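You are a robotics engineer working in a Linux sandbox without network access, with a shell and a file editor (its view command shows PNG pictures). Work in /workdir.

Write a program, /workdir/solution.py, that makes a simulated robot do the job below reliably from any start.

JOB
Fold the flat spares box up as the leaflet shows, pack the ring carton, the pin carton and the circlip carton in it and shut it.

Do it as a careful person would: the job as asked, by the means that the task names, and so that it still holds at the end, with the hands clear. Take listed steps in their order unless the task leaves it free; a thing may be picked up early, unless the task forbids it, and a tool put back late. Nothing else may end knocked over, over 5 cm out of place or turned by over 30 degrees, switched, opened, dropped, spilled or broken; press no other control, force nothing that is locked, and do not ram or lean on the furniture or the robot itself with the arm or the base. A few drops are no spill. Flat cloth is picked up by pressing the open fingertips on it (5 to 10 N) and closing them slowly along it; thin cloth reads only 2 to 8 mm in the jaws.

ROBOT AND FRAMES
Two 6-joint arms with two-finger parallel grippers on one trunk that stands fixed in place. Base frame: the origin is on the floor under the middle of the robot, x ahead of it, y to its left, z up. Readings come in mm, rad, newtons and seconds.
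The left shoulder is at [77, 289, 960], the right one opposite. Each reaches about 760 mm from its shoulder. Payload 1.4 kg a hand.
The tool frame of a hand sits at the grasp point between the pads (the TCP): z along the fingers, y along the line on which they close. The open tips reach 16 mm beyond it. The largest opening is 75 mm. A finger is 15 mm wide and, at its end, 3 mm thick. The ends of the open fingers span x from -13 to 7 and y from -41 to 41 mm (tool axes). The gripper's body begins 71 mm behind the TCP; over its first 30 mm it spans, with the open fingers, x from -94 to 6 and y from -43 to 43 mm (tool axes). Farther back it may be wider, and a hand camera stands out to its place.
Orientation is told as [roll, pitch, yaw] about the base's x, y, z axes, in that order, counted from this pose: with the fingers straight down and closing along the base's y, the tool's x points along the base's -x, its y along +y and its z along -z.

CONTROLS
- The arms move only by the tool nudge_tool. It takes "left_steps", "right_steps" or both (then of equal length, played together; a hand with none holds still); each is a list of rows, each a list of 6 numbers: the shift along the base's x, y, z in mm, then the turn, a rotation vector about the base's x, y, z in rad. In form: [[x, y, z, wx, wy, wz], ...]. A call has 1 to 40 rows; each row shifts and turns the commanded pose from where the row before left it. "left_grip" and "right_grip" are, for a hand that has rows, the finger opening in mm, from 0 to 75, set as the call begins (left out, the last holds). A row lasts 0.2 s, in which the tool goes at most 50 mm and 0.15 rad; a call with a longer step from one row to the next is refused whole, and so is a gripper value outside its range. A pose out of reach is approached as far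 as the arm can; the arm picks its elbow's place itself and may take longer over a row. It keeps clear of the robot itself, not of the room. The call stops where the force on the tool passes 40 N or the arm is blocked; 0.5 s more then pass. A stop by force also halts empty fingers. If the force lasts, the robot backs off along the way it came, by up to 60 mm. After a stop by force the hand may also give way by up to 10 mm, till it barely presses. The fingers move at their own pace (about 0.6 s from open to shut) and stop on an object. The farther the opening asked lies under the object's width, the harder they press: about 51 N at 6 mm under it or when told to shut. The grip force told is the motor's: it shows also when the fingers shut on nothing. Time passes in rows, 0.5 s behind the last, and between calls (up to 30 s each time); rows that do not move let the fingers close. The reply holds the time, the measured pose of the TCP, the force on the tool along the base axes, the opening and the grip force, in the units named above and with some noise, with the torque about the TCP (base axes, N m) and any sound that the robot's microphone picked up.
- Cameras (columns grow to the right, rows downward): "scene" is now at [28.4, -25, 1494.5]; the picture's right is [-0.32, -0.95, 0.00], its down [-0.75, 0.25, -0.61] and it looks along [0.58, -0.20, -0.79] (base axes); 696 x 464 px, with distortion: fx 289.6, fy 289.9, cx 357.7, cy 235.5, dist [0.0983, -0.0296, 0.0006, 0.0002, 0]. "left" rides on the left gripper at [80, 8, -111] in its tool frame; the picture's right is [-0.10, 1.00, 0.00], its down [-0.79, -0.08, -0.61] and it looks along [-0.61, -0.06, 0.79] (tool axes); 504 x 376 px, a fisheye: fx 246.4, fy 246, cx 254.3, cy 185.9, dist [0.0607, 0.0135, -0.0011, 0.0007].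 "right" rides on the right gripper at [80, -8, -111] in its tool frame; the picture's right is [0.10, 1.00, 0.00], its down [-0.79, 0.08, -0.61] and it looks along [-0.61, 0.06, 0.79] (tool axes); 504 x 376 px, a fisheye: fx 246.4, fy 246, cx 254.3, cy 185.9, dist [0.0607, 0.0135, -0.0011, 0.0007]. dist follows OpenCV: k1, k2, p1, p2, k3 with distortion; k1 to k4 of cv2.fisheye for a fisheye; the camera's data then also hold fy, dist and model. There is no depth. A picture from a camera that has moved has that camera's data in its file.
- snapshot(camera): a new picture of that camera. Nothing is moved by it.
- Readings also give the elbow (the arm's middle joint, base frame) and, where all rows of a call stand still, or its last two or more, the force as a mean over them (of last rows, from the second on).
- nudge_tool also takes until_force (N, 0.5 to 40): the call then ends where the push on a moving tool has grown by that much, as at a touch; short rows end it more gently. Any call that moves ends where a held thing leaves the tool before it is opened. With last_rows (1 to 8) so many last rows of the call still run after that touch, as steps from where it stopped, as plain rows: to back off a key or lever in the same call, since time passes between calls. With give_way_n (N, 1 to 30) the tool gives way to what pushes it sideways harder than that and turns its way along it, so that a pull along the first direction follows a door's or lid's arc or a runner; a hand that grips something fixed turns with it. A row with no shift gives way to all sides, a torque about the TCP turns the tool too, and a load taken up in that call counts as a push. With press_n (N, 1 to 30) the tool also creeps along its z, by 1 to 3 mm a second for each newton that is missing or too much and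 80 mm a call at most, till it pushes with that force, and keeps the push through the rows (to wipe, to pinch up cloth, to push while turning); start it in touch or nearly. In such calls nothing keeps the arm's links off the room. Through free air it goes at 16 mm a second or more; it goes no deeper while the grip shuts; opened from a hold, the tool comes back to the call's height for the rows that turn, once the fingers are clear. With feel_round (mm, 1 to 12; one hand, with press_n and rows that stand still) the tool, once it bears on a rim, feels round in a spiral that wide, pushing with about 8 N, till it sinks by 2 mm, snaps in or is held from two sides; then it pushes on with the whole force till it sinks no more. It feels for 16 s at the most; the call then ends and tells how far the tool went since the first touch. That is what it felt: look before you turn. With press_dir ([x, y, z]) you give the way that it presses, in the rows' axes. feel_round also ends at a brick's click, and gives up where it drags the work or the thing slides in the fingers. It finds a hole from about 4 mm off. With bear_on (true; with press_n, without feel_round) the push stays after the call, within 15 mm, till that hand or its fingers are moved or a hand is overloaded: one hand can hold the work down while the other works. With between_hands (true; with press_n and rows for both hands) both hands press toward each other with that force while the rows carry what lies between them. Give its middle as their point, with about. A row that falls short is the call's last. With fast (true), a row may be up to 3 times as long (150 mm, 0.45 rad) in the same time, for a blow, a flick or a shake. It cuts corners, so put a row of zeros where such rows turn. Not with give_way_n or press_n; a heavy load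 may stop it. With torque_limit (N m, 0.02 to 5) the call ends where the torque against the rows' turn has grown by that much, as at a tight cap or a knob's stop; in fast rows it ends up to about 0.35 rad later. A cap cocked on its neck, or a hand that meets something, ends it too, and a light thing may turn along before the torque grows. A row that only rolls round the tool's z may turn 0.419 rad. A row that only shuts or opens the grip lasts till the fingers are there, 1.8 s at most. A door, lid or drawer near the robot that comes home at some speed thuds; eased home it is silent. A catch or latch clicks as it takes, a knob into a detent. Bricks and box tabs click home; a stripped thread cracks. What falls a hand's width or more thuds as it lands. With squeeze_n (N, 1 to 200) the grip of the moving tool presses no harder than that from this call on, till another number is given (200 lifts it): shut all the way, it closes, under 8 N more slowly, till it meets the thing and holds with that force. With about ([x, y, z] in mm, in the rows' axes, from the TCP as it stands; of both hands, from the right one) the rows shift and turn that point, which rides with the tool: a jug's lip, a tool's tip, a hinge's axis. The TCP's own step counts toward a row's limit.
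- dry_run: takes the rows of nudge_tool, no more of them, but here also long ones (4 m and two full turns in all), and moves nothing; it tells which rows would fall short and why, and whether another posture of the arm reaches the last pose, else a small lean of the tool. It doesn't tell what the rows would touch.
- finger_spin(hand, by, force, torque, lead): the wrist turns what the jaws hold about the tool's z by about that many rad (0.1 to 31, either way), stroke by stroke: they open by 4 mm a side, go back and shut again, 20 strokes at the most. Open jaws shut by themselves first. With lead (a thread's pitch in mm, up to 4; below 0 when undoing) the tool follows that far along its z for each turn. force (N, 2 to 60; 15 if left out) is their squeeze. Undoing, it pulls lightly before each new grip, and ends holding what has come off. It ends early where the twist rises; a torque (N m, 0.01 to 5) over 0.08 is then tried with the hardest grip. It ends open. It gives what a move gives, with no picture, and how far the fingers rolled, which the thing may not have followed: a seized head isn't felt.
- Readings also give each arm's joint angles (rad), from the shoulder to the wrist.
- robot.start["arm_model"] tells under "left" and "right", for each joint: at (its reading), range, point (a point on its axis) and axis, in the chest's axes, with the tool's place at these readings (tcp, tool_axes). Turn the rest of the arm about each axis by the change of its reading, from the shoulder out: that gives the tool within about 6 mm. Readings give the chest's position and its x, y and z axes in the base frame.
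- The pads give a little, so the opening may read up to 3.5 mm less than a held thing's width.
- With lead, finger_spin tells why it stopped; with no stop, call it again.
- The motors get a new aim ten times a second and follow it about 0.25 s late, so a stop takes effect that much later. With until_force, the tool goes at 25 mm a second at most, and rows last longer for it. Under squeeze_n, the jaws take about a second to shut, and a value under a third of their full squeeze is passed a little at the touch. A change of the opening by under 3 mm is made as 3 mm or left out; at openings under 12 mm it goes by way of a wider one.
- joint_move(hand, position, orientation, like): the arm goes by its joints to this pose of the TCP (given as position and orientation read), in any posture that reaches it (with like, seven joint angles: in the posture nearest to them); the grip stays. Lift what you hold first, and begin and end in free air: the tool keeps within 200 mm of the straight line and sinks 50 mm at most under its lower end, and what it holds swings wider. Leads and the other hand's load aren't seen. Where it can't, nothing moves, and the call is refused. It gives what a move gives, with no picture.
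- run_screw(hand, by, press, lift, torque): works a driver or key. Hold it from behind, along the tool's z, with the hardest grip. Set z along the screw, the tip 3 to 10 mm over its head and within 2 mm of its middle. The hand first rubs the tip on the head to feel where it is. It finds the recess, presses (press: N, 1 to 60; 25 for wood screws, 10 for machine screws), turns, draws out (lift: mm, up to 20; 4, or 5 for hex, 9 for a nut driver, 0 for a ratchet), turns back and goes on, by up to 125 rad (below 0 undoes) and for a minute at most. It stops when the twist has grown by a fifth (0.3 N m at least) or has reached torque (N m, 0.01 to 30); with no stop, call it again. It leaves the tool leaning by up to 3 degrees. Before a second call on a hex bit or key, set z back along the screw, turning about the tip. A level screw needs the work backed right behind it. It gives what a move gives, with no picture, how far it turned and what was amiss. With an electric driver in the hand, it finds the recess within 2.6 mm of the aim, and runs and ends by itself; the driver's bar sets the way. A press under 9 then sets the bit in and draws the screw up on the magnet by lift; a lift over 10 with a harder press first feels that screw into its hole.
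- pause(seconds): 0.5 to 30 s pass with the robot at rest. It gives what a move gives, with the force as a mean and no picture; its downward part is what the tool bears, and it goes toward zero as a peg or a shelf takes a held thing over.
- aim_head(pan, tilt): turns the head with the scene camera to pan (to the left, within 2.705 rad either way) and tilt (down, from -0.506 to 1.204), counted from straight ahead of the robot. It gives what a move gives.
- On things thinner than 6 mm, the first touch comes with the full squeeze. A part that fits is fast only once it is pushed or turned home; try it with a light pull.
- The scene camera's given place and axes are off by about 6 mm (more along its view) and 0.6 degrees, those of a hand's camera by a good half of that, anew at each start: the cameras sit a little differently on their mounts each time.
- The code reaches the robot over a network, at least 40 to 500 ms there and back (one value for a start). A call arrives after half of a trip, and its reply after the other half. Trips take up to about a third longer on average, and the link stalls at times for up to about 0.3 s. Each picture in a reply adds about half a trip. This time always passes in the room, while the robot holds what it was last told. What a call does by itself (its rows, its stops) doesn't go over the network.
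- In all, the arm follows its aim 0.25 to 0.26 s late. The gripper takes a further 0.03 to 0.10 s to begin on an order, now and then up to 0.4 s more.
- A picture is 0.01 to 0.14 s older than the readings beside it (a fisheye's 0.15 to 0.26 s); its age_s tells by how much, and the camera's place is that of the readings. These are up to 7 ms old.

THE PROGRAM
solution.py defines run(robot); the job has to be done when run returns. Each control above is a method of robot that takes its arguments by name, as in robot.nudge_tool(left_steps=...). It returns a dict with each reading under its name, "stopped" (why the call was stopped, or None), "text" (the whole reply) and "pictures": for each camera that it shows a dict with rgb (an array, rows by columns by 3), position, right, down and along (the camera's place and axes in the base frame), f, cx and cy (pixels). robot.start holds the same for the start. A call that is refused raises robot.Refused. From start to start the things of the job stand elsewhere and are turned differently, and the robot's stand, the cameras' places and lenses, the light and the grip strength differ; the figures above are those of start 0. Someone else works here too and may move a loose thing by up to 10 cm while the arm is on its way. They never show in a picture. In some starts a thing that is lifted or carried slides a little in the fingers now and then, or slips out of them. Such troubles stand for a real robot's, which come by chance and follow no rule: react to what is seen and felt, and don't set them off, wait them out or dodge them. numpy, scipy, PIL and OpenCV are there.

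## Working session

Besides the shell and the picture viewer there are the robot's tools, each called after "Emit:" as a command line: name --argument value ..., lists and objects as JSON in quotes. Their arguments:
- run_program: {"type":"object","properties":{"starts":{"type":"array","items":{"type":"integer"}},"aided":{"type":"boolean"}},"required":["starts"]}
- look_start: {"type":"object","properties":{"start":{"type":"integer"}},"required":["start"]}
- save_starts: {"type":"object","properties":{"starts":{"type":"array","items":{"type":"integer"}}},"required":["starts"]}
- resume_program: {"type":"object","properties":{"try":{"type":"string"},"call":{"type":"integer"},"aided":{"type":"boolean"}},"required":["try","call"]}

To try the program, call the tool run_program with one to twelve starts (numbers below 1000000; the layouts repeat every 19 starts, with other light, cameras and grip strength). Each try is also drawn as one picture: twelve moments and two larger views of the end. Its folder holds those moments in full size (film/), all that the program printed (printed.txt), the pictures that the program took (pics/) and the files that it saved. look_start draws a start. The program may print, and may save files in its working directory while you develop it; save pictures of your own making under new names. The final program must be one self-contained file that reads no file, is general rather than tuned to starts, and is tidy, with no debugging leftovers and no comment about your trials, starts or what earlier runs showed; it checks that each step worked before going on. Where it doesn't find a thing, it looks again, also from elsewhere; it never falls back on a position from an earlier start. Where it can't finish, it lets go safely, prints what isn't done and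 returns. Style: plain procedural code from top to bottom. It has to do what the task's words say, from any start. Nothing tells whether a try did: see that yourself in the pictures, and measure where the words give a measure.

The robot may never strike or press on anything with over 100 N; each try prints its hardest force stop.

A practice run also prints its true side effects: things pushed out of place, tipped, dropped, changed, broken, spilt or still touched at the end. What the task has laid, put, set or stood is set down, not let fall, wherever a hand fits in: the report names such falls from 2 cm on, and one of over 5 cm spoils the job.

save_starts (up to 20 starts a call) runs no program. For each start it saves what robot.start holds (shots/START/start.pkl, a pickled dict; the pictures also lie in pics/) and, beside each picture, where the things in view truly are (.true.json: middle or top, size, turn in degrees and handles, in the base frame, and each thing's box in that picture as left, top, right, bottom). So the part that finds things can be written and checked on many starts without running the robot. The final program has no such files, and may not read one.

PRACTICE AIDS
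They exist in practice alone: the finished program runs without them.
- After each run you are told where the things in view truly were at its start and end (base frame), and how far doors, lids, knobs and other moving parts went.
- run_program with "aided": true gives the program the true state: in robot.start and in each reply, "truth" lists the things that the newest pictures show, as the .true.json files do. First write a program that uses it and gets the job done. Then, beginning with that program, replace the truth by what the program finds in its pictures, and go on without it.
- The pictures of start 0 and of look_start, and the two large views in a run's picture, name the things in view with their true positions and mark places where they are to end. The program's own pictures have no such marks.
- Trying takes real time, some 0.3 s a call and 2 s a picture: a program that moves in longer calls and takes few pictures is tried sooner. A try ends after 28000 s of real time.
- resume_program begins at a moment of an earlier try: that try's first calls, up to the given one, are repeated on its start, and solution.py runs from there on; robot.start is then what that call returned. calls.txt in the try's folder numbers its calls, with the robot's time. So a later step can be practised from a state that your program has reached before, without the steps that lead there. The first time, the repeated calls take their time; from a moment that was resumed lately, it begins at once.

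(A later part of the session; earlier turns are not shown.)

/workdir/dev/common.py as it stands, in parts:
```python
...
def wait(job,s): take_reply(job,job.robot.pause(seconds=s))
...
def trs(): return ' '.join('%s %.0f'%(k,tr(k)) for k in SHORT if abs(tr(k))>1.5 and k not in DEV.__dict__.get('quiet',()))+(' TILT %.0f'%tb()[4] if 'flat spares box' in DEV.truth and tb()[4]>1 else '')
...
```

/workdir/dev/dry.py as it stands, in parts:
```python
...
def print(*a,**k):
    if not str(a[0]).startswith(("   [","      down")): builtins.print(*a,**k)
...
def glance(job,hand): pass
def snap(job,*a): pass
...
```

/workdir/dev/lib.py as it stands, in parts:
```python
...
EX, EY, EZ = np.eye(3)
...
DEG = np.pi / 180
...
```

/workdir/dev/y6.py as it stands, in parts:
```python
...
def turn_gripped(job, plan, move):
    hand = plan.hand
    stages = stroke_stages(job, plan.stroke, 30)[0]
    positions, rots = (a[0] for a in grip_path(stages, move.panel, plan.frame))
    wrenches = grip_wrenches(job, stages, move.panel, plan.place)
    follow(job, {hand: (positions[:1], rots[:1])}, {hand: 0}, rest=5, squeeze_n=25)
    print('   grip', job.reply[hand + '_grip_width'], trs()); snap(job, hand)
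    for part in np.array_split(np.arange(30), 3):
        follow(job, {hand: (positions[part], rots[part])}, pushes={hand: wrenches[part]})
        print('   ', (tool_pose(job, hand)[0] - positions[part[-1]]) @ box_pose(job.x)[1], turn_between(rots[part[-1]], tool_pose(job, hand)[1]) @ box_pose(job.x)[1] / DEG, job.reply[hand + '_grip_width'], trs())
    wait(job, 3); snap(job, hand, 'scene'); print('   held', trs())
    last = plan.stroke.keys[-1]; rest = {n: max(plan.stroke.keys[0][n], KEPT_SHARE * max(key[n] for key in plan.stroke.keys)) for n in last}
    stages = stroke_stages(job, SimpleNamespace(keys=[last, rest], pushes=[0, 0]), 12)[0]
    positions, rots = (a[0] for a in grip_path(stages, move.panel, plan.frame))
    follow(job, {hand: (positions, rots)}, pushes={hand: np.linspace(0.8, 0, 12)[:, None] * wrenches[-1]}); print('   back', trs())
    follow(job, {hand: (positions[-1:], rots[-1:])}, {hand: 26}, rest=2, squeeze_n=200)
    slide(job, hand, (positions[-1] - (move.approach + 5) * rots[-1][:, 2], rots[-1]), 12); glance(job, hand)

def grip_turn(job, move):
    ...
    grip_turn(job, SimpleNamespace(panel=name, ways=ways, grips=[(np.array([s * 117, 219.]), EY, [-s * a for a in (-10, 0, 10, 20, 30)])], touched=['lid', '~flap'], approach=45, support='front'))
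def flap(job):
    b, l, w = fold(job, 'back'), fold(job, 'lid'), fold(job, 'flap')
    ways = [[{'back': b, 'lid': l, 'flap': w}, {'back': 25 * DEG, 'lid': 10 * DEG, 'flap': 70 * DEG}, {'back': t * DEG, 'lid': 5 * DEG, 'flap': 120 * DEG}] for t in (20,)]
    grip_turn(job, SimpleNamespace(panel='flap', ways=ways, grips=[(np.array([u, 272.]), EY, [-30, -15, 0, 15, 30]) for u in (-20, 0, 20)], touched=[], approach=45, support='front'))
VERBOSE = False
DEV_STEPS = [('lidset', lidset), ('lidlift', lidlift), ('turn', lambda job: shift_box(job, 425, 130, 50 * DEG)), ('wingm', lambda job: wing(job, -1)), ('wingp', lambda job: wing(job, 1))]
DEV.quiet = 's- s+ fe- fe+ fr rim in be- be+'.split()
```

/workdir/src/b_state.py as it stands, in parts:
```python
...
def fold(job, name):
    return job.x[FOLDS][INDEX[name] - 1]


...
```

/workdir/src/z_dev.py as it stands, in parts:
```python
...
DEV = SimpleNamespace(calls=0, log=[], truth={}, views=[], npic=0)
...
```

```bash
cd /workdir && cat src/f_plan.py
```

```text
# ---------------------------------------------------------------- keeping clear

FINGER_BALLS = np.array([[x, y, z, r] for xs, y, z, r in (
    ((-4, 3), 1.4, 13, 3), ((-8.5, -2.5, 3.5), 1.9, 7, 3.5), ((-13.5, -5.5, 3), 3, 0, 4.5),
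    ((-20.5, -9, 2.5), 4.2, -9, 5.5), ((-28, -13, 2), 5.8, -20, 7), ((-39.5, -19.5, 0.5), 8.3, -34, 9.5),
    ((-63, -42, -21, -1.5), 12, -51, 13)) for x in xs])
BODY_BALLS = np.array([[x, y, -79, 18] for x in (-78, -52, -26, -1) for y in (-31, 0, 31)]
                      + [[-44, 0, z, 36] for z in (-115, -150, -180)]
                      + [[88, 0, -122, 32], [50, 0, -120, 13], [22, 0, -120, 16]])
# Rows: the joint at which a link begins, a share of its length, the radius, and a shift along the wrist's axis.
LINK_BALLS = np.array([[3, 1, 32, 85], [3, 1, 33, 45], [3, 0.5, 42, 0], [3, 0, 45, 0], [2, 0.85, 42, 0],
                       [2, 0.65, 45, 0], [2, 0.45, 50, 0], [2, 0.22, 60, 0], [2, 0, 68, 0], [1, 0.7, 48, 0],
                       [1, 0.45, 48, 0]])
RADII = np.concatenate([FINGER_BALLS[:, 3], FINGER_BALLS[:, 3], BODY_BALLS[:, 3], LINK_BALLS[:, 2]])
FINGER_SIDE = np.repeat([1, -1, 0], [len(FINGER_BALLS)] * 2 + [len(BODY_BALLS) + len(LINK_BALLS)])
NEAR_TIP = np.concatenate([FINGER_BALLS[:, 2] > -12] * 2 + [np.zeros(len(BODY_BALLS) + len(LINK_BALLS), bool)])
CAMERA_BALL = 2 * len(FINGER_BALLS) + len(BODY_BALLS) - 3
COARSE = ~NEAR_TIP | (RADII == 4.5)
SHELF_MIDDLE, SHELF_HALF = np.array([0.0, 0.0, 852.0]), np.array([168.0, 425.0, 28.0])


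def turned(rot, points):
    return np.einsum("...ij,nj->...ni", rot, points)


def arm_balls(hand, q, position, rot, opening):
    """Middles of the balls that cover a hand at these poses, and its arm."""
    fingers = [FINGER_BALLS[:, :3] * [1, side, 1] for side in (1, -1)]
    spread = (rot[..., 1] * np.asarray(opening)[..., None] / 2)[..., None, :] * FINGER_SIDE[:-len(LINK_BALLS), None]
    points, axes = chain(hand, q)[2:]
    first, share = LINK_BALLS[:, 0].astype(int), LINK_BALLS[:, 1:2]
    links = points[..., first, :] * (1 - share) + points[..., first + 1, :] * share + axes[..., 4:5, :] * LINK_BALLS[:, 3:]
    return np.concatenate([position[..., None, :] + spread + turned(rot, np.vstack(fingers + [BODY_BALLS[:, :3]])), links], -2)


def present_balls(job, hand):
    arm = job.arms[hand]
    return arm_balls(hand, arm.q, *tool_pose(job, hand), arm.opening)


def table_height(job):
    return job.x[2] - HALF_CARD


def shelf_gaps(balls):
    gaps = np.linalg.norm(np.maximum(np.abs(balls - SHELF_MIDDLE) - SHELF_HALF, 0), axis=-1) - RADII - 6
    gaps[..., -2:] = np.inf
    return gaps


def room_gaps(job, balls):
    """Each ball's distance from the table, the robot's shelf, the leaflet and the loose cartons."""
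    gaps = np.minimum(shelf_gaps(balls) + RADII, job.leaflet[1] - balls @ job.leaflet[0])
    for middle, radius in job.obstacles.values():
        gaps = np.minimum(gaps, np.linalg.norm(balls - middle, axis=-1) - radius)
    own_arm = np.linalg.norm(balls[..., -6:, :] - balls[..., CAMERA_BALL, None, :], axis=-1) - RADII[-6:]
    gaps[..., CAMERA_BALL] = np.minimum(gaps[..., CAMERA_BALL], own_arm.min(-1, initial=999))
    return np.minimum(gaps, np.where(NEAR_TIP, np.inf, balls[..., 2] - table_height(job))) - RADII


def card_gaps(poses, balls, touched=(), touching=NEAR_TIP):
    """Each ball's distance from the box. Balls marked in touching may meet the touched and the flat panels."""
    gaps = np.full(balls.shape[:-1], np.inf)
    near = balls[..., :-len(LINK_BALLS) + 5, :]
    part = gaps[..., :near.shape[-2]]
    for panel, pose in zip(PANELS, poses):
        distance = panel_distance(panel, pose, near)
        if "~" + panel.name in touched:
            continue
        elif panel.name in touched:
            distance = np.where(touching[:near.shape[-2]], np.inf, distance)
        elif pose[1][2, 2] > 0.998:
            distance = np.where(NEAR_TIP[:near.shape[-2]], np.inf, distance)
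        np.minimum(part, distance, out=part)
    return gaps - RADII


def arms_gap(balls, others):
    """Least distance of each set of balls from the sets of the other arm."""
    a = balls[..., COARSE, :].astype(np.float32)
    b = others[..., COARSE, :].reshape(-1, 3).astype(np.float32)
    squares = (a * a).sum(-1)[..., None] + (b * b).sum(-1) - 2 * a @ b.T
    gaps = np.sqrt(np.maximum(squares, 0)) - np.resize(RADII[COARSE], len(b)).astype(np.float32)
    return (gaps.min(-1) - RADII[COARSE]).min(-1)


def present_panels(job):
    return panel_poses(box_pose(job.x), job.x[FOLDS])


def crowding(gap, least, ample):
    """A cost that is 0 for an ample gap, 1 for the least that will do, and soon far more below it."""
    short = np.maximum(ample - gap, 0) / (ample - least)
    return short ** 2 + 30 * np.maximum(short - 1, 0)


def aimed_balls(hand, q, forces, opening):
    """The balls where the motors aim while they push, which the robot keeps clear of itself, and the joints' room."""
    aims = q + push_offset(hand, q, forces)
    return arm_balls(hand, aims, *chain(hand, aims)[:2], opening), np.minimum(aims - JOINT_LOW, JOINT_HIGH - aims).min(-1)


def path_costs(job, hand, positions, rots, opening, stages, forces, touched=(), touching=NEAR_TIP):
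    """Rates candidate paths (first axis). stages has the panels' poses at each step (second axis)."""
    q, room = motor_joints(job, hand, positions, rots)
    costs = crowding(room.min(1), 0.06, 0.35) + 40 * (np.abs(np.diff(q, axis=1)) > 1.2).any((1, 2))
    keep = np.flatnonzero(costs < 6)
    balls = arm_balls(hand, q[keep], positions[keep], rots[keep], opening)
    gaps = room_gaps(job, balls)
    for k, poses in enumerate(stages):
        gaps[:, k] = np.minimum(gaps[:, k], card_gaps(poses, balls[:, k], touched, touching))
    costs = costs[keep] + crowding((gaps / np.where(FINGER_SIDE != 0, 1.0, 2.0)).min((1, 2), initial=99), 3, 10)
    keep, balls, costs = keep[costs < 8], balls[costs < 8], costs[costs < 8]
    aimed, room = aimed_balls(hand, q[keep], np.broadcast_to(forces, q.shape[:2] + np.shape(forces)[-1:])[keep], opening)
    costs += crowding(room.min(1), 0.03, 0.12) + crowding(shelf_gaps(aimed).min((1, 2), initial=99), 6, 22)
    costs += crowding(MOST_LEAD - np.linalg.norm(aimed[..., 0, :] - balls[..., 0, :], axis=-1).max(1, initial=0), 0, 25)
    costs += job.variety * job.random.random(len(costs))
    return SimpleNamespace(keep=keep, costs=costs, balls=balls, aimed=aimed)


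def hand_gaps(job, hand, q, opening, poses):
    """The balls of a free hand at these joint positions, and its clearance at each."""
    position, rot = true_chain(job, hand, q, 0.0)[:2]
    balls = arm_balls(hand, q, position, rot, opening)
    gaps = np.minimum(room_gaps(job, balls), card_gaps(poses, balls)).min(1)
    gaps = np.minimum(gaps, (balls[:, NEAR_TIP, 2].min(1) - table_height(job) - 6))
    other = job.arms[OTHER[hand]]
    aimed = aimed_balls(OTHER[hand], other.aim, np.zeros(3), other.opening)[0]
    return balls, np.minimum(gaps, arms_gap(balls, np.array([present_balls(job, OTHER[hand]), aimed])) - 12)


def random_step(job, hand, q):
    """Joint positions near q, more often higher up and nearer to where the hand parks."""
    random = job.random
    position, rot = true_chain(job, hand, q, 0.0)[:2]
    home = motor_joints(job, hand, *park_pose(hand))[0]
    way = (EZ * random.uniform(0.2, 1) + unit((ARM_BASE[hand] - position) * [1, 1, 0]) * random.uniform(0, 0.7)
           + random.normal(0, 0.35, 3) * [1, 1, 0])
    step, room = motor_joints(job, hand, position + random.uniform(20, 110) * way, rot)
    if room < 0.03 or random.random() < 0.3:
        step = q + (home - q) * random.uniform(0, 0.5, 6) + random.normal(0, 0.08, 6) - [0, 0.1, 0, 0, 0, 0]
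    return np.clip(step, JOINT_LOW + [0.05, 0.05, 0.45, 0.05, 0.05, 0.05], JOINT_HIGH - 0.05)


def find_route(job, hand, goal, opening):
    """Joint positions through which the hand gets clear of everything to the joints goal."""
    start, poses = job.arms[hand].q, present_panels(job)
    ends, end_gaps = hand_gaps(job, hand, np.array([start, goal]), opening, poses)

    def clear(a, b, slack):
        balls, gaps = hand_gaps(job, hand, np.linspace(a, b, int(np.abs(b - a).max() / 0.04) + 2), opening, poses)
        need = np.linalg.norm(balls[:, None] - ends, axis=-1).max(-1) * 0.2 + np.minimum(end_gaps, 15) - 3
        return (gaps >= np.minimum(need.min(1), 18) - slack).all()

    trees, route = ([[start]], [[goal]]), [start, goal]
    for attempt in range(1200):
        slack = attempt / 100
        if attempt == 0 and clear(start, goal, slack):
            break
        tree, other = trees[attempt % 2], trees[1 - attempt % 2]
        branch = tree[job.random.integers(len(tree))]
        step = random_step(job, hand, branch[-1])
        if clear(branch[-1], step, slack):
            tree.append(branch + [step])
            meeting = other[job.random.integers(len(other) // 2, len(other))]
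            if clear(step, meeting[-1], slack):
                route = (tree[-1] + meeting[::-1])[::1 - 2 * (attempt % 2)]
                break
    else:
        raise Failed(f"no clear way was found for the {hand} hand")
    short = [0]
    while short[-1] < len(route) - 1:
        short.append(next((k for k in range(len(route) - 1, short[-1] + 1, -1)
                           if clear(route[short[-1]], route[k], slack)), short[-1] + 1))
    return [route[k] for k in short]


def travel(job, hand, pose, grip=None, speed=1.0):
    """Takes a free hand to a pose by a clear route."""
    goal, room = motor_joints(job, hand, *pose)
    if room < -0.03:
        raise Failed(f"the {hand} hand cannot reach where it is needed")
    opening = job.arms[hand].opening
    route = find_route(job, hand, goal, opening if grip is None else max(grip, opening))
    fine = np.concatenate([np.linspace(a, b, 30) for a, b in zip(route, route[1:])])
    tips = chain(hand, fine)[0]
    length = np.r_[0, np.cumsum(np.maximum(np.abs(np.diff(fine, axis=0)).max(1) / 0.1,
                                           np.linalg.norm(np.diff(tips, axis=0), axis=1) / 34) + 1e-6)] / speed
    share = np.sin(np.linspace(0, 1.25, int(length[-1] * 1.2) + 3)[1:]) / np.sin(1.25)
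    q = np.stack([np.interp(share * length[-1], length, fine[:, j]) for j in range(6)], 1)
    if follow(job, {hand: true_chain(job, hand, q, 0.0)[:2]}, {hand: grip}, free=True):
        raise Failed(f"the {hand} hand met something on its way")


def stand_off(job, hand, distance=30.0):
    """Draws a hand back from what it touches."""
    arm = job.arms[hand]
    if arm.holds is not None and arm.holds[2] > HALF_CARD:
        send(job, {hand: arm.q[None]}, rest=1)
        send(job, {hand: arm.q[None]}, {hand: PINCH_OPENING}, rest=2, squeeze_n=200)
        distance = max(distance, 45)
    position, rot = tool_pose(job, hand)
    arm.holds = None
    for way in (EZ - 0.6 * rot[:, 2], EZ + unit((ARM_BASE[hand] - position) * [1, 1, 0]), -rot[:, 2]):
        goal = (position + distance * unit(way), rot)
        if motor_joints(job, hand, *goal)[1] > 0:
            break
    follow(job, {hand: line((position, rot), goal, 12)}, free=True)


def park(job, hand):
    if job.arms[hand].holds is not None:
        stand_off(job, hand)
    if np.linalg.norm(tool_pose(job, hand)[0] - park_pose(hand)[0]) > 40:
        travel(job, hand, park_pose(hand))


# ---------------------------------------------------------------- holding the box down

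HOLD_FORCE = 16.0
HOLD_SPOTS = {"floor": grid_points([-64, -32, 0, 32, 64], [-40, -20, 0, 20, 40], [HALF_CARD]),
              "front": grid_points([-50, -25, 0, 25, 50], [-68], [24])}
FRONT_PANELS = ("front", "rim", "inner", "front ear-", "front ear+")
PINCH_OPENING = 38.0


def claw_points(opening, sides=(1, -1)):
    """Points along the edges of the fingers' ends."""
    z = np.r_[np.arange(16, 6, -0.5), np.arange(6, -26, -1.5)]
    back, front, thick = (np.interp(-z, -FINGER[:, 0], FINGER[:, k]) for k in (1, 2, 3))
    edges = [np.stack([x, y, z], 1) for x in (back, front) for y in (0 * thick, thick)]
    edges += [np.array([[x, y, 16] for x in np.linspace(-5, 6, 12) for y in (0, 1.25, 2.5)])]
    return np.vstack([(np.vstack(edges) + [0, opening / 2, 0]) * [1, side, 1] for side in sides])


def lowest_point(rot, opening=0.0):
    """The tool's point that is lowest at each of these rotations."""
    points = claw_points(opening)
    points = points[points[:, 2] == 16]
    return points[turned(rot, points)[..., 2].argmin(-1)]


def hold_choices(job, hand, support, stages):
    """Ways in which the hand could press on the floor, or pinch the front wall, while the box goes through stages."""
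    spots = HOLD_SPOTS[support]
    point = in_box(job, spots)
    if support == "floor":
        toward = bearing(hand, point.mean(0))
        twist, lean, sideways = grid_points([-1.5, -1, -0.5, 0, 0.5, 1, 1.5], [0, 0.2, 0.4, 0.55, 0.7, 0.85],
                                            [-0.5, -0.25, 0, 0.25, 0.5]).T
        rots = hand_rotation(toward + twist, np.hypot(lean, sideways), toward + np.arctan2(sideways, lean))
        square = tool_choices(box_heading(job, EY), [-24, -12, 0, 12, 24], np.arange(-36, 37, 12), [90, 270])
        rots, twist = np.concatenate([rots, square]), np.r_[twist, np.ones(len(square))]
        opening, force, touched, awkward = 0, HOLD_FORCE, (), 0.03 * twist ** 2
    else:
        rots = tool_choices(box_heading(job, EY), [0], np.arange(-40, 41, 10), [90, 270])
        opening, force, touched, awkward = PINCH_OPENING, HOLD_FORCE / 2, FRONT_PANELS, 0
    positions = point[:, None] - np.einsum("nij,nj->ni", rots, lowest_point(rots))
    spot, pick = np.divmod(np.arange(len(spots) * len(rots)), len(rots))
    rated = path_costs(job, hand, positions.reshape(-1, 1, 3), rots[pick][:, None], opening, stages[:1], -force * EZ,
                       touched, FINGER_SIDE != 0)
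    spot, pick = spot[rated.keep], pick[rated.keep]
    choices = SimpleNamespace(spots=spots[spot], rots=rots[pick], balls=rated.balls[:, 0], aimed=rated.aimed[:, 0],
                              costs=rated.costs + 0.4 + (1 + rots[:, 2, 2] + awkward)[pick])
    arm = job.arms[hand]
    if arm.holds is not None and np.linalg.norm(spots - arm.holds, axis=1).min() < 1:
        present = dict(spots=arm.holds, rots=np.zeros((3, 3)), balls=present_balls(job, hand), costs=job.variety,
                       aimed=aimed_balls(hand, arm.aim, np.zeros(3), 0)[0])
        for key, value in present.items():
            setattr(choices, key, np.concatenate([getattr(choices, key), [value]]))
    gaps = np.min([card_gaps(poses, choices.balls, touched, FINGER_SIDE != 0).min(-1, initial=99) for poses in stages], 0)
    choices.costs += crowding(gaps, 4, 14)
    return choices


def hold_strain(job, spots, points, forces):
    """How near the floor, held at each of the spots, comes to tipping or turning under forces at points."""
    box = box_pose(job.x)
    points, forces = local(box, points), forces @ box[1]
    down = HOLD_FORCE - forces[:, 2]
    centres = (HOLD_FORCE * spots[:, None] - forces[:, 2:] * points + forces * points[:, 2:]) / down[:, None]
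    twists = np.cross(points - spots[:, None], forces)[..., 2] / down
    return (crowding(-outside(PANELS[0], centres).max(1), 5, 45)
            + 0.5 * (np.abs(twists).max(1) / 20) ** 2)


def best_few(rated, count):
    """Indices into rated of its cheapest candidates whose hands lie well apart."""
    costs, picks = rated.costs.copy(), []
    body = rated.balls[:, rated.balls.shape[1] // 2, [CAMERA_BALL, CAMERA_BALL - 1]].reshape(len(costs), 6)
    while len(picks) < count and len(costs) and costs.min() < 10:
        picks.append(costs.argmin())
        costs[np.linalg.norm(body - body[picks[-1]], axis=1) < 75] = np.inf
    return picks


def pair_up(job, options, support, stages):
    """Picks the best of the working hand's options that leaves the other hand a way to hold the support down."""
    choices, best = {}, None
    for option in sorted(options, key=lambda o: o.cost):
        if best and option.cost >= best.total:
            break
        helper = OTHER[option.hand]
        if support is None:
            other = job.arms[helper]
            option.hold_rot = np.zeros((3, 3))
            option.total = (option.cost + crowding(arms_gap(present_balls(job, helper), option.balls), 15, 50)
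                            + crowding(arms_gap(aimed_balls(helper, other.aim, np.zeros(3), other.opening)[0], option.aimed), 3, 18))
            best = option if best is None or option.total < best.total else best
            continue
        if helper not in choices:
            choices[helper] = hold_choices(job, helper, support, stages)
        holds = choices[helper]
        if len(holds.costs) == 0:
            continue
        costs = holds.costs + (support == "floor") * hold_strain(job, holds.spots, option.points, option.forces)
        order = np.argsort(costs)[:600]
        costs = costs[order] + crowding(arms_gap(holds.balls[order], option.balls), 15, 50)
        order, costs = order[np.argsort(costs)[:150]], np.sort(costs)[:150]
        costs += crowding(arms_gap(holds.aimed[order], option.aimed), 3, 18)
        option.total = option.cost + costs.min()
        pick = order[costs.argmin()]
        option.spot, option.hold_rot = holds.spots[pick], holds.rots[pick]
        if best is None or option.total < best.total:
            best = option
    if best is None or best.total > 14:
        raise Failed("the hands cannot both get at the box")
    return best


def press_down(job, hand, spot, rot):
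    """Holds the box down with the shut fingers of one hand."""
    tip = lowest_point(rot)
    if job.arms[hand].holds is not None:
        stand_off(job, hand)
    travel(job, hand, at_tip(in_box(job, spot) + 22 * EZ, rot, tip), 0)
    path = line(tool_pose(job, hand), at_tip(in_box(job, spot), rot, tip), tip=tip, rows=4)
    path = joined(path, *[(path[0][-1:], path[1][-1:])] * 7)
    job.arms[hand].holds = spot
    if follow(job, {hand: path}, pushes={hand: -HOLD_FORCE * np.array([0, 0, 0, 0.03, 0.08, 0.15, 0.3, 0.5, 0.7, 0.87, 1])[:, None] * EZ}):
        raise Failed(f"the {hand} hand could not hold the box down")
    job.arms[hand].hold_aim = job.arms[hand].aim.copy()


def pinch_front(job, hand, spot, rot):
    """Holds the box by its front wall."""
    tip = lowest_point(rot) * [1, 0, 1]
    if job.arms[hand].holds is not None:
        stand_off(job, hand)
    pose = at_tip(in_box(job, spot), rot, tip)
    travel(job, hand, (pose[0] - rot[:, 2] * 45 / -rot[2, 2], rot), PINCH_OPENING)
    glance(job, hand)
    pose = at_tip(in_box(job, spot), rot, tip)
    slide(job, hand, pose, 12)
    job.arms[hand].holds = spot
    send(job, {hand: job.arms[hand].aim[None]}, {hand: 0}, rest=5, squeeze_n=32)
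    if not 5 < job.arms[hand].opening < 14:
        raise Failed(f"the {hand} hand missed the front wall")
    through(job, hand, [tool_pose(job, hand)[0] - EZ] * 4, rot, np.zeros(3), np.outer([0.1, 0.2, 0.35, 0.5], -HOLD_FORCE * EZ))
    job.arms[hand].hold_aim = job.arms[hand].aim.copy()


def take_hold(job, plan):
    """Puts the helping hand where the plan wants it, if it is not there yet."""
    helper = OTHER[plan.hand]
    if job.arms[plan.hand].holds is not None:
        stand_off(job, plan.hand)
    if plan.hold_rot.any():
        pose = at_tip(in_box(job, plan.spot), plan.hold_rot)
        balls = arm_balls(helper, motor_joints(job, helper, *pose)[0], *pose, 0)
        if arms_gap(balls, present_balls(job, plan.hand)) < 45:
            park(job, plan.hand)
        (press_down if plan.spot[2] == HALF_CARD else pinch_front)(job, helper, plan.spot, plan.hold_rot)
```

```bash
cd /workdir && cat src/g_fold.py src/z_dev.py dev/dry.py
```

```text
# ---------------------------------------------------------------- bending creases

VERBOSE = False
CREASE_MOMENT = 0.92  # N mm for each mm of crease, while it yields
WIDE = 75.0
KEPT_SHARE = 0.58     # of the angle at which a crease is held for some seconds


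def crease_moment(name):
    panel = PANELS[INDEX[name]]
    on_crease = panel.corners[np.abs((panel.corners - panel.point[:2]) @ panel.way[:2]) < 0.1]
    return CREASE_MOMENT * np.linalg.norm(on_crease[0] - on_crease[-1])


def lever(name, spot):
    """Distance on the flat blank from a crease to a spot."""
    panel = PANELS[INDEX[name]]
    return (spot - panel.point[:2]) @ panel.way[:2]


STATE_INDEX = {"x": 0, "y": 1, "yaw": 5, **{p.name: FOLDS.start + k for k, p in enumerate(PANELS[1:])}}


def folded(job, changes):
    """The panels' poses with some creases at other angles, or the box at another x, y or yaw."""
    state = job.x[:FOLDS.stop].copy()
    for name, value in changes.items():
        state[STATE_INDEX[name]] = value
    return panel_poses(box_pose(state), state[FOLDS])


def tool_choices(toward, tilts, leans, twists, sift=True):
    """Rotations whose fingertips tilt toward a heading and lean across it (degrees)."""
    tilt, lean, twist = grid_points(tilts, leans, twists).T * DEG
    rots = spin(2, toward) @ spin(1, -tilt) @ spin(0, lean) @ spin(2, twist) @ DOWN
    return rots[rots[:, 2, 2] < -0.62] if sift else rots


def heading_of(way):
    return np.arctan2(way[1], way[0])


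def through(job, hand, points, rot, tip, forces=None, brace=None, **options):
    """Takes the tool's point tip through points, one for each row, while the holding hand bears the forces brace."""
    points = np.asarray(points, float)
    path = (points - rot @ tip, np.repeat(rot[None], len(points), 0))
    helper, beside = job.arms[OTHER[hand]], {}
    if brace is not None and helper.holds is not None:
        level = np.asarray(brace) * [-0.6, -0.6, 0]
        beside[OTHER[hand]] = helper.hold_aim + push_offset(OTHER[hand], helper.q, level[:, None])[:, 0]
    if follow(job, {hand: path}, pushes=None if forces is None else {hand: np.asarray(forces)}, beside=beside, **options):
        raise Failed(f"the {hand} hand was stopped at the box")


def between(table, at):
    """Rows of a table at fractional indices."""
    return np.stack([np.interp(at, np.arange(len(table)), column) for column in table.T], -1)


def push_along(job, plan, track, stride, most, stray):
    """Pushes a panel along a track, a stride (mm) at a time, and harder (by most N at most) while the finger trails.

    The track has points of the plan's tip, the forces there and the panel's normals. It ends where the finger
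    is more than stray off the track. Returns the index reached and the last force.
    """
    fine = np.linspace(0, len(track.points) - 1, 400)
    points = between(track.points, fine)
    length = np.r_[0, np.cumsum(np.linalg.norm(np.diff(points, axis=0), axis=1))]
    at, extra, steer, stalls = 0, 0.0, np.zeros(3), 0
    for _ in range(int(length[-1] / stride) + 8):
        goal = min(np.searchsorted(length, length[at] + stride), len(fine) - 1)
        rows = np.linspace(fine[at], fine[goal], 5)[1:]
        forces = between(track.forces, rows) + extra * between(track.normals, rows) + steer
        through(job, plan.hand, between(track.points, rows), plan.rot, plan.tip, forces, forces)
        here = tip_place(job, plan.hand, plan.tip)
        before, at = at, np.linalg.norm(points - here, axis=1).argmin()
        if VERBOSE: print('      %.0f/%.0f of %.0f off' % (length[at], length[goal], length[-1]), (here - points[at]) @ box_pose(job.x)[1], 'extra %.1f' % extra, trs())
        stalled = length[at] < length[before] + 1
        stalls = stalls + (stalled and (extra >= most or length[at] > length[-1] - 5))
        if np.linalg.norm(here - points[at]) > stray or length[at] > length[-1] - 1.5 or stalls > 1:
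            break
        extra = np.clip(extra + 0.13 * (length[goal] - length[at] - 1) + 0.6 * stalled, -1, most)
        steer = np.clip(steer + track.steering * (points[at] - here), -2, 2)
    return fine[at], forces[-1]


def pad_foot(rots, inward):
    """For open fingers, the outer of which stands on the table: the tool's point at the foot of its pad."""
    sides = -np.sign(rots[:, :, 1] @ inward)
    points = np.einsum("nij,nkj->nki", rots, claw_points(WIDE, [1]) * np.stack([1 + 0 * sides, sides, 1 + 0 * sides], 1)[:, None])
    heights = points[..., 2] - points[..., 2].min(1, keepdims=True)
    rows = np.arange(len(rots))
    pick = np.where(heights <= 2.5, points @ inward, -np.inf).argmax(1)
    return np.einsum("nji,nj->ni", rots, points[rows, pick] - heights[rows, pick, None] * EZ)


def lift_arc(job, lift, spot, shares):
    """The track of an edge's lower corner at shares of a lift, with the stages and the ways out."""
    rises = lift.rise * np.asarray(shares, float)
    angles = fold(job, lift.crease) + rises
    giving = np.minimum(rises / (12 * DEG), 1) + 0.25 * np.maximum(rises / (12 * DEG) - 1, 0) ** 0.7
    stages = [folded(job, {lift.crease: angle, **{name: fold(job, name) + most * give for name, most in lift.giving.items()}})
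              for angle, give in zip(angles, giving)]
    points = np.array([place(poses[INDEX[lift.panel]], [*spot, -HALF_CARD]) for poses in stages])
    crease, pose = PANELS[INDEX[lift.crease]], stages[0][INDEX[lift.crease]]
    axis = pose[1] @ crease.axis
    normals = unit(np.cross(axis, points - place(pose, crease.point)))
    ways = np.cross(normals, axis)
    need = crease_moment(lift.crease) / lever(lift.crease, spot)
    bending = need * np.interp(rises, [0, 0.2, 0.6], [0, 1, 1.15])
    thrust = max(2.5 + 1.9 * need, 6.5) + 0.8 * min(job.variety, 2) + 0 * angles
    if points[0, 2] > table_height(job) + 3.5:
        thrust = np.interp(angles, [0.4, 1.0], [1.5 + 0.9 * need, 1.0 + 0.2 * need])
    return SimpleNamespace(stages=stages, points=points, ways=ways, normals=normals, steering=0.0, angles=angles,
                           depth=np.clip(points[0, 2] - table_height(job), 0, 11),
                           forces=bending[:, None] * normals - thrust[:, None] * ways)


def plan_lift(job, lift):
    options = []
    for spot in lift.spots:
        arc = lift_arc(job, lift, spot, [0, 0, 0.35, 0.7, 1])
        stages, points, ways, forces = arc.stages, arc.points - arc.depth * EZ, arc.ways, arc.forces
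        points[0], forces[0] = points[0] + 10 * ways[0] + 20 * EZ, 0
        askew = np.repeat([0, -10, 10], 88) * DEG
        choices = np.concatenate([tool_choices(heading_of(-ways[0]) + a, [6, 9, 14, 20], np.arange(-45, 46, 9), [90, 270], False)
                                  for a in askew[::88]])
        tips = pad_foot(choices, -ways[0])
        rots = np.repeat(choices[:, None], len(points), 1)
        positions = points - np.einsum("nkij,nj->nki", rots, tips)
        for hand in HANDS:
            rated = path_costs(job, hand, positions, rots, WIDE, stages, forces, [lift.panel])
            rated.costs += (0.3 * (askew[rated.keep] != 0) + 2 * (1 + choices[rated.keep, 2, 2])
                            + 5 * np.abs(choices[rated.keep, 2, 1]))
            options += [SimpleNamespace(hand=hand, cost=rated.costs[i], balls=rated.balls[i], aimed=rated.aimed[i],
                                        rot=choices[rated.keep[i]], tip=tips[rated.keep[i]], at=spot,
                                        points=points[1:], forces=forces[1:]) for i in best_few(rated, 5)]
    return pair_up(job, options, lift.support, stages[1:])


def touch_down(job, hand, point, rot, tip):
    """Lowers a fingertip at a point of the table till it sinks no more. Returns whether it met anything."""
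    through(job, hand, [point + up * EZ for up in (13, 8, 4, 1, -2)], rot, tip, rest=1)
    for depth in (6, 10, 14):
        before = tip_place(job, hand, tip)[2]
        through(job, hand, [point - (depth - 2) * EZ, point - depth * EZ], rot, tip)
        if VERBOSE: print('      down', depth, (tip_place(job, hand, tip) - point) @ box_pose(job.x)[1])
        if before - tip_place(job, hand, tip)[2] < 1.0 and tip_place(job, hand, tip)[2] > point[2] - depth + 4:
            return True
    return False


def meet_edge(job, plan, arc):
    """Sets the outer fingertip down beside an edge and slides it home. Returns where it is, from the edge."""
    hand, rot, tip = plan.hand, plan.rot, plan.tip
    foot, out = arc.points[0] - arc.depth * EZ, unit(arc.ways[0] * [1, 1, 0])
    if arc.depth > 10:
        through(job, hand, [foot + 8 * out + up * EZ for up in (14, 6, 2, 0)], rot, tip)
        on_table = False
    else:
        on_table = touch_down(job, hand, foot + 6 * out, rot, tip)
    here = tip_place(job, hand, tip)
    share = np.linspace(0, 1, 11)[1:, None]
    goal = np.r_[foot[:2], here[2] if on_table else max(here[2], foot[2] - 9)]
    forces = np.minimum(1.6 * share, 1) * (arc.forces[0] if on_table else -2.5 * out)
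    down = np.interp(share, [0, 0.5, 1], [2.5, 2.5, 0.5] if arc.depth < 3.5 else [1.5, 0.5, -0.5]) * EZ * on_table
    through(job, hand, here + np.minimum(1.6 * share, 1) * (goal - here), rot, tip, forces - down, forces)
    print('      slid', on_table, (tip_place(job, hand, tip) - foot) @ box_pose(job.x)[1])
    miss = tip_place(job, hand, tip) - arc.points[0]
    return miss - max(miss @ out - 2, 0) * out


def lift_edge(job, lift):
    """Pushes the pad of an open finger against a low edge and carries it up by friction."""
    plan = plan_lift(job, lift)
    describe(job, plan)
    hand, rot, tip = plan.hand, plan.rot, plan.tip
    take_hold(job, plan)
    arc = lift_arc(job, lift, plan.at, [0])
    travel(job, hand, at_tip(arc.points[0] + 8 * unit(arc.ways[0] * [1, 1, 0]) + 20 * EZ, rot, tip), WIDE)
    glance(job, hand)
    arc = lift_arc(job, lift, plan.at, np.linspace(0, 1, 13))
    angles = arc.angles
    arc.points = arc.points + meet_edge(job, plan, arc)
    reached, force = push_along(job, plan, arc, lift.stride * (1 if arc.depth < 3.5 else 1.5), 2.5, 6)
    take_reply(job, job.robot.pause(seconds=2))
    back = between(arc.points, reached * np.array([1, 0.9, 0.75, 0.6]))
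    out = unit(arc.ways[0] * [1, 1, 0])
    leaving = [*back[:2], back[2] + 2 * out, back[3] + 9 * out, back[3] + 12 * out + 12 * EZ, back[3] + 12 * out + 28 * EZ]
    fading = np.outer([0.55, 0.25, 0, 0, 0, 0], force)
    through(job, hand, leaving, rot, tip, fading, fading, free=True)
    expect(job, lift.crease, max(angles[0], 0.6 * np.interp(reached, np.arange(13), angles) - 0.12), 8 * DEG)
    glance(job, hand)


def touch_positions(rots, points, edge_point, outward, push, depth):
    """Tool positions at which the finger (its points) reaches depth past a panel's edge and just touches it,
    and how far from its end it touches."""
    along = np.cross(outward, push)
    axis = rots[..., 2] - (rots[..., 2] @ along)[:, None] * along
    inward = np.where((axis @ push < 0)[:, None], unit(axis), -outward)
    sideways = np.cross(along, -inward)
    cloud = turned(rots, points)
    deep, lead = np.einsum("cnj,cj->cn", cloud, inward), np.einsum("cnj,cj->cn", cloud, sideways)
    deepest = deep.max(1)
    counted = deep > deepest[:, None] - depth
    lead = np.where(counted, lead, -np.inf)
    near = np.exp((lead - lead.max(1, keepdims=True)) / 0.7)
    middle = (near * (cloud @ along)).sum(1) / near.sum(1)
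    short = deepest - (near * deep).sum(1) / near.sum(1)
    return (edge_point + inward * (depth - deepest)[:, None] - sideways * (lead.max(1) + HALF_CARD)[:, None]
            - along * middle[:, None]), short


def stroke_stages(job, stroke, count):
    """The panels' poses at even steps of a stroke, and the size of its push at each."""
    angles = np.array([list(key.values()) for key in stroke.keys])
    length = np.r_[0, np.cumsum(np.abs(np.diff(angles, axis=0)).max(1) + 1e-6)]
    steps = np.linspace(0, length[-1], count)
    stages = [folded(job, {name: np.interp(s, length, angles[:, k]) for k, name in enumerate(stroke.keys[0])})
              for s in steps]
    return stages, np.interp(steps, length, stroke.pushes)


def stroke_path(job, stroke, spot, rots, points, stages, sizes):
    """Tool positions and forces (candidate, stage) of a push on a panel."""
    positions, forces, shorts = [], [], []
    for poses, size in zip(stages, sizes):
        origin, axes = poses[INDEX[stroke.panel]]
        outward, push = axes @ stroke.outward, axes[:, 2]
        position, short = touch_positions(rots, points, place((origin, axes), [*spot, 0]), outward, push, stroke.depth)
        low = position[:, 2] + turned(rots, points[points[:, 2] == 16])[..., 2].min(1) - table_height(job)
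        positions.append(position + np.maximum(4 - low, 0)[:, None] * EZ)
        slant = -(rots[..., 2] @ push) / np.maximum(-(rots[..., 2] @ outward) - 0.15, 0.01)
        forces.append(size * (push - np.clip(slant + 0.3, 0, stroke.thrust)[:, None] * outward))
        shorts.append(short)
    return np.stack(positions, 1), np.stack(forces, 1), np.stack(shorts, 1)


def entry_shift(stroke, stages, rots):
    """From where the finger first touches to where it waits, clear of the panel."""
    push = stages[0][INDEX[stroke.panel]][1][:, 2]
    across = push - (rots[..., 2] @ push)[..., None] * rots[..., 2]
    return -9 * unit(across * [1, 1, 0])


def plan_stroke(job, stroke):
    stages, sizes = stroke_stages(job, stroke, 5)
    normals = np.array([poses[INDEX[stroke.panel]][1][:, 2] for poses in stages])
    choices = tool_choices(heading_of(normals.sum(0)), np.arange(-42, 43, 14), np.arange(-42, 43, 14), np.arange(0, 360, 30))
    points = claw_points(0)[::3]
    options = []
    for spot in stroke.spots:
        contacts = np.array([place(poses[INDEX[stroke.panel]], [*spot, 0]) for poses in stages])
        for hand in getattr(stroke, "hands", HANDS):
            near = choices[motor_joints(job, hand, contacts[2] - choices @ TIP, choices)[1] > -0.15]
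            if len(near) == 0:
                continue
            positions, forces, shorts = stroke_path(job, stroke, spot, near, points, stages, sizes)
            waiting = positions[:, :1] + entry_shift(stroke, stages, near)[:, None] + 25 * EZ
            rated = path_costs(job, hand, np.concatenate([waiting, positions], 1),
                               np.repeat(near[:, None], len(stages) + 1, 1), 0, stages[:1] + stages,
                               np.concatenate([0 * waiting, forces], 1), [stroke.panel], FINGER_SIDE != 0)
            near, positions, forces = near[rated.keep], positions[rated.keep], forces[rated.keep]
            reach = np.linalg.norm(positions + (near @ TIP)[:, None] - contacts, axis=-1)
            rated.costs += (1.5 * (1 + near[:, 2, 2]) + 0.12 * ((reach / stroke.depth - 1) ** 2).sum(1)
                            + 2 * np.maximum(-(near[:, :, 2] @ normals[:2].T) - 0.85, 0).sum(1)
                            + stroke.by_tip * shorts[rated.keep, :2].mean(1) / stroke.depth)
            options += [SimpleNamespace(hand=hand, cost=rated.costs[i], balls=rated.balls[i], aimed=rated.aimed[i],
                                        rot=near[i], tip=np.zeros(3), at=spot, points=contacts, forces=forces[i])
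                        for i in best_few(rated, 6)]
    return pair_up(job, options, stroke.support, stages)


def play_stroke(job, stroke):
    """Pushes a panel round with the shut fingers, holds it till the crease has set, and lets it come back."""
    plan = plan_stroke(job, stroke)
    describe(job, plan)
    hand, rot = plan.hand, plan.rot
    take_hold(job, plan)
    for last in (False, True):
        stages, sizes = stroke_stages(job, stroke, 20)
        positions, forces, _ = (a[0] for a in stroke_path(job, stroke, plan.at, rot[None], claw_points(0), stages, sizes))
        waiting = positions[0] + entry_shift(stroke, stages, rot)
        if not last:
            travel(job, hand, (waiting + 25 * EZ, rot), 0)
            glance(job, hand)
    normals = np.array([poses[INDEX[stroke.panel]][1][:, 2] for poses in stages])
    forces *= np.minimum(np.arange(1, len(stages) + 1) / 3, 1)[:, None]
    through(job, hand, [waiting + 22 * EZ, waiting + 12 * EZ, waiting + 4 * EZ, waiting, positions[0]], rot, plan.tip)
    track = SimpleNamespace(points=positions, forces=forces, normals=normals, steering=0.08)
    reached, force = push_along(job, plan, track, stroke.stride, stroke.extra, 14)
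    take_reply(job, job.robot.pause(seconds=4))
    print('      held', trs())
    back = np.linspace(reached, stroke.back * reached, 10)[1:]
    fading = (force @ between(normals, reached)) * np.linspace(0.7, -0.3, len(back)).clip(0)
    leaving = between(positions, back[-1]) - 5 * between(normals, back[-1]) * [1, 1, 0]
    fading = np.vstack([fading[:, None] * between(normals, back), np.zeros((3, 3))])
    through(job, hand, [*between(positions, back), leaving, leaving + 12 * EZ, leaving + 26 * EZ], rot, plan.tip,
            fading, fading, free=True)
    glance(job, hand)


def roll_track(job, stages, sizes, u):
    """The track on which a fingertip curls the inner front wall over."""
    poses = [stage[INDEX["inner"]] for stage in stages]
    normals = np.array([pose[1][:, 2] for pose in poses])
    points = np.array([place(pose, [u, -158, -HALF_CARD]) for pose in poses])
    back = np.clip(normals @ box_pose(job.x)[1][:, 1], 0, 1)[:, None]
    return SimpleNamespace(points=points - normals * back * (2.5 + 3 * back ** 4), normals=normals,
                           forces=sizes[:, None] * normals, steering=0.1)


def roll_front(job, stroke):
    """Curls the inner front wall over with one finger of the open hand."""
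    inward = box_pose(job.x)[1][:, 1]
    stages, sizes = stroke_stages(job, stroke, 6)
    choices = tool_choices(heading_of(inward), [0], np.arange(-45, 46, 7.5), [90, 270], False)
    tips = lowest_point(choices) * [1, 0, 1] + np.sign(choices[:, :, 1] @ inward)[:, None] * EY * stroke.opening / 2
    tips[np.abs(choices[:, 2, 0]) < 0.01, 0] = TIP[0]
    options = []
    for u in (0, -12, 12):
        track = roll_track(job, stages, sizes, u)
        rots = np.repeat(choices[:, None], len(stages), 1)
        positions = track.points - np.einsum("nkij,nj->nki", rots, tips)
        for hand in HANDS:
            rated = path_costs(job, hand, positions, rots, stroke.opening, stages, track.forces, ["inner", "rim"], FINGER_SIDE != 0)
            rated.costs += 3 * (1 + choices[rated.keep, 2, 2]) + 0.01 * abs(u)
            options += [SimpleNamespace(hand=hand, cost=rated.costs[i], balls=rated.balls[i], aimed=rated.aimed[i],
                                        rot=choices[rated.keep[i]], tip=tips[rated.keep[i]], at=u,
                                        points=track.points, forces=track.forces) for i in best_few(rated, 5)]
    plan = pair_up(job, options, "floor", stages)
    describe(job, plan)
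    hand, rot, tip = plan.hand, plan.rot, plan.tip
    take_hold(job, plan)
    travel(job, hand, at_tip(plan.points[0] - 14 * inward + 20 * EZ, rot, tip), stroke.opening)
    glance(job, hand)
    track = roll_track(job, *stroke_stages(job, stroke, 30), plan.at)
    through(job, hand, [track.points[0] - a * inward + b * EZ for a, b in ((14, 10), (12, 0), (5, 0), (0, 0))], rot, tip)
    plan.f = push_along(job, plan, track, 14, stroke.extra, 16)[1]
    return plan


# ---------------------------------------------------------------- DEV HARNESS
import pickle, copy, base64, time, traceback
np.set_printoptions(precision=1, suppress=True, linewidth=200)
DEV = SimpleNamespace(calls=0, log=[], truth={}, views=[], npic=0)


_out = open('out.txt', 'w')
_print = print


def print(*a, **k):
    _print(*a, file=_out, flush=True)


class Proxy:
    def __init__(self, robot):
        self._r = robot
        self.start = robot.start
        self.Refused = robot.Refused

    def __getattr__(self, name):
        f = getattr(self._r, name)

        def call(**kw):
            DEV.calls += 1
            r = f(**kw)
            if name == 'snapshot':
                DEV.truth = {}
            for t in r.get('truth', []) or []:
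                DEV.truth[t['name'].replace('flat spares box ', '')] = t
            DEV.log.append((DEV.calls, name, kw, {k: v for k, v in r.items() if k != 'pictures'}))
            if name != 'snapshot':
                extra = [l for l in r['text'].split('\n') if not l.startswith(('clock', 'left_', 'right_', 'chest', 'head pan', 'left joints', 'right joints', 'stops so far'))]
                if extra:
                    print('   [%d]' % DEV.calls, ' | '.join(extra)[:260])
            return r
        return call


TRUE_NAMES = ['left side', 'left front ear', 'left back ear', 'right side', 'right front ear', 'right back ear', 'front wall', 'wall top', 'inner wall', 'back wall', 'lid', 'lid flap', 'left lid wing', 'right lid wing']
SHORT = ['s-', 'fe-', 'be-', 's+', 'fe+', 'be+', 'fr', 'rim', 'in', 'bk', 'lid', 'flp', 'w-', 'w+']


def frozen(job):
    return {k: copy.deepcopy(v) for k, v in vars(job).items() if k not in ('robot', 'reply')}


def show(job, label=''):
    t = DEV.truth
    s = '%4d %-14s' % (DEV.calls, label)
    s += ' box %.0f %.0f %.1f y%.1f' % (*job.x[:3], job.x[5] / DEG)
    if 'flat spares box' in t:
        b = t['flat spares box']
        s += ' (%.0f %.0f %.0f y%.0f t%.0f)' % (*b['centre'], b['yaw'], b['tilt'])
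    for n, k, a in zip(TRUE_NAMES, SHORT, job.x[FOLDS] / DEG):
        tr = t.get(n, {}).get('now')
        if abs(a) > 1 or (tr and abs(tr) > 1):
            s += ' %s %.0f' % (k, a) + ('/%.0f' % tr if tr is not None else '')
    print(s)


_new_view = new_view


def new_view(job, name, picture):
    ok, buf = cv2.imencode('.png', picture['rgb'])
    DEV.views.append((DEV.calls, name, {k: v for k, v in picture.items() if k != 'rgb'}, buf, frozen(job), dict(DEV.truth)))
    return _new_view(job, name, picture)


def ckpt(job, label):
    pickle.dump((DEV.calls, frozen(job)), open('ckpt_%s.pkl' % label, 'wb'))
    print('--- %s at call %d, clock %.0f' % (label, DEV.calls, job.reply.get('clock', 0)))


def dev_job(robot):
    robot = Proxy(robot)
    if RESUME is None:
        return new_job(robot), None
    label, blob = RESUME
    DEV.calls, state = pickle.loads(base64.b64decode(blob))
    return SimpleNamespace(robot=robot, reply=robot.start, **state), label


def run(robot):
    job, label = dev_job(robot)
    try:
        for name, step in DEV_STEPS:
            if label is not None and name != label:
                continue
            label = None
            ckpt(job, name)
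            step(job)
        ckpt(job, 'end')
    except Exception:
        print(traceback.format_exc(limit=-4))
    finally:
        pickle.dump((DEV.log, DEV.views), open('log.pkl', 'wb'))
"""dry.py [code]: runs solution.py against an ideal stand-in robot (planning check)"""
import os,sys,builtins
os.makedirs('/tmp/chk',exist_ok=True); os.chdir('/tmp/chk')
exec(compile(open('/workdir/solution.py').read(),'solution.py','exec'))
def print(*a,**k):
    if not str(a[0]).startswith(("   [","      down")): builtins.print(*a,**k)
class Fake:
    Refused=Exception; start={}
    def __getattr__(s,n):
        def f(**kw):
            r=dict(stopped=None,text='',clock=0)
            for h in HANDS:
                a=job.arms[h]; q=a.aim-a.way*joint_lag(job,h,a.aim) if a.holds is None or a.holds[2]>5 else a.q
                p,R=chain(h,q)[:2]; r[h+'_position']=p; r[h+'_orientation']=Rotation.from_matrix(R@DOWN.T).as_euler('xyz'); r[h+'_grip_width']=kw.get(h+'_grip',a.opening) or 8*(kw.get('squeeze_n',200)<200); r[h+'_grip_force']=0
            return r
        return f
job,label=dev_job(Fake())
def glance(job,hand): pass
def snap(job,*a): pass
def why(job,hand,positions,rots,opening,stages,forces,touched=(),touching=NEAR_TIP):
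    q,room=motor_joints(job,hand,positions,rots); k=np.argsort(-room.min(1))[:3]
    for i in k:
        b=arm_balls(hand,q[i],positions[i],rots[i],opening)
        print(hand,i,'room',(room[i]*100).round(),'room gaps',room_gaps(job,b).min(1),'card',np.array([card_gaps(p,b[j],touched,touching).min() for j,p in enumerate(stages)]))
def quiet(f):
    def g(job):
        global print
        p=print; print=lambda *a:0; f(job); print=p
    return g
def explain(only='left',n=4):
    global path_costs
    _pc=path_costs; c=[0]
    def pc(job,hand,*a):
        r=_pc(job,hand,*a)
        if hand==only and c[0]<n: c[0]+=1; print(hand,len(r.keep),np.sort(r.costs)[:4]); why(job,hand,*a)
        return r
    path_costs=pc
def pairs():
    global pair_up
    _pu=pair_up
    def pu(job,options,support,stages):
        for o in sorted(options,key=lambda o:o.cost)[:3]:
            if support:
                h=hold_choices(job,OTHER[o.hand],support,stages); st=(support=='floor')*hold_strain(job,h.spots,o.points,o.forces); g=arms_gap(h.balls,o.balls); g2=arms_gap(h.aimed,o.aimed)
                c=h.costs+st+crowding(g,15,50)+crowding(g2,3,18); k=c.argmin()
                print('    ',o.hand,'%.2f'%o.cost,'n',len(c),'best hold %.1f strain %.1f gap %.0f %.0f'%(h.costs[k],st[k],g[k],g2[k]),h.spots[k],'min hold %.1f'%h.costs.min())
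        return _pu(job,options,support,stages)
    pair_up=pu
if len(sys.argv)>1: exec(sys.argv[1])
for name,step in DEV_STEPS:
    if label is not None and name!=label: continue
    label=None; print('---',name); step(job)
```

```bash
cd /workdir && ./build.py y6 058_start4 end wingp && python3 dev/dry.py "
def t(job):
    for top in (70,90,110,130):
      for (bk,ld) in ((38,18),(20,8),(8,4)):
        b, l, w = fold(job, 'back'), fold(job, 'lid'), fold(job, 'flap')
        ways = [[{'back': b, 'lid': l, 'flap': w}, {'back': bk * DEG, 'lid': ld * DEG, 'flap': top * DEG}]]
        m=SimpleNamespace(panel='flap', ways=ways, grips=[(np.array([u, 272.]), EY, [-30, -15, 0, 15, 30]) for u in (-20, 20)], touched=[], approach=45, support='front')
        try: p=plan_grip(job,m); print(top,bk,ld,p.hand,'%.1f %.1f'%(p.cost,p.total),p.at[1:3])
        except Failed as e: print(top,bk,ld,e)
DEV_STEPS=[('wingp',t)]
"
```

```text
resume 058_start4 call 429
--- wingp
70 38 18 the hands cannot both get at the box
70 20 8 left 0.2 0.2 (0, np.int64(1))
70 8 4 left 0.2 0.2 (-15, np.int64(1))
90 38 18 the hands cannot both get at the box
90 20 8 left 0.2 0.2 (0, np.int64(1))
90 8 4 left 0.2 0.2 (0, np.int64(1))
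110 38 18 the hands cannot both get at the box
110 20 8 left 0.9 1.9 (15, np.int64(0))
110 8 4 left 0.2 0.2 (0, np.int64(1))
130 38 18 the hands cannot both get at the box
130 20 8 the hands cannot both get at the box
130 8 4 left 0.8 1.0 (15, np.int64(1))
```

```bash
cd /workdir && python3 - <<'E'
s=open('dev/y6.py').read()
s=s[:s.index('def flap(job):')]
s=s.replace("wait(job, 3); snap(job, hand, 'scene')","wait(job, getattr(move,'hold',3)); snap(job, hand, 'scene')")
open('dev/lidlib.py','w').write(s)
open('dev/y7.py','w').write(s+'''
def flap(job):
    b, l, w = fold(job, 'back'), fold(job, 'lid'), fold(job, 'flap')
    ways = [[{'back': b, 'lid': l, 'flap': w}, {'back': 8 * DEG, 'lid': 4 * DEG, 'flap': 125 * DEG}]]
    grip_turn(job, SimpleNamespace(panel='flap', ways=ways, grips=[(np.array([u, 272.]), EY, [-30, -15, 0, 15, 30]) for u in (-20, 0, 20)], touched=[], approach=45, support='front', hold=28))
    wait(job, 5); glance(job,'left'); snap(job,'scene'); print(trs())
VERBOSE = False
DEV_STEPS = [('flap', flap)]
DEV.quiet = 's- s+ fe- fe+ fr rim in be- be+'.split()
''')
E
./build.py y7 058_start4 end flap && python3 dev/dry.py
```

```text
resume 058_start4 call 429
--- flap
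   plan left cost 0.43 total 0.46 at (array([ 20., 272.]), 15, np.int64(1), {'back': 8, 'lid': 4, 'flap': 125}) z [ 26. -59. -77.] x [-97. -16. -21.] hold [  0. -68.] [0. 0. 0.]
   grip 8 
    [-0.6  8.9 -3.2] [ 3.4 -0.1 -0.3] 8 
    [-2.1  6.8 -0.9] [ 1.6  0.5 -0.2] 8 
    [-0.1 -1.7 -4.5] [-0.7 -0.2  0.3] 8 
   held Traceback (most recent call last):
  File "/workdir/dev/dry.py", line 52, in <module>
    label=None; print('---',name); step(job)
                                   ~~~~^^^^^
  File "solution.py", line 1933, in flap
  File "solution.py", line 1883, in grip_turn
  File "solution.py", line 1870, in turn_gripped
  File "solution.py", line 778, in follow
Failed: the left hand cannot reach where it is needed
```

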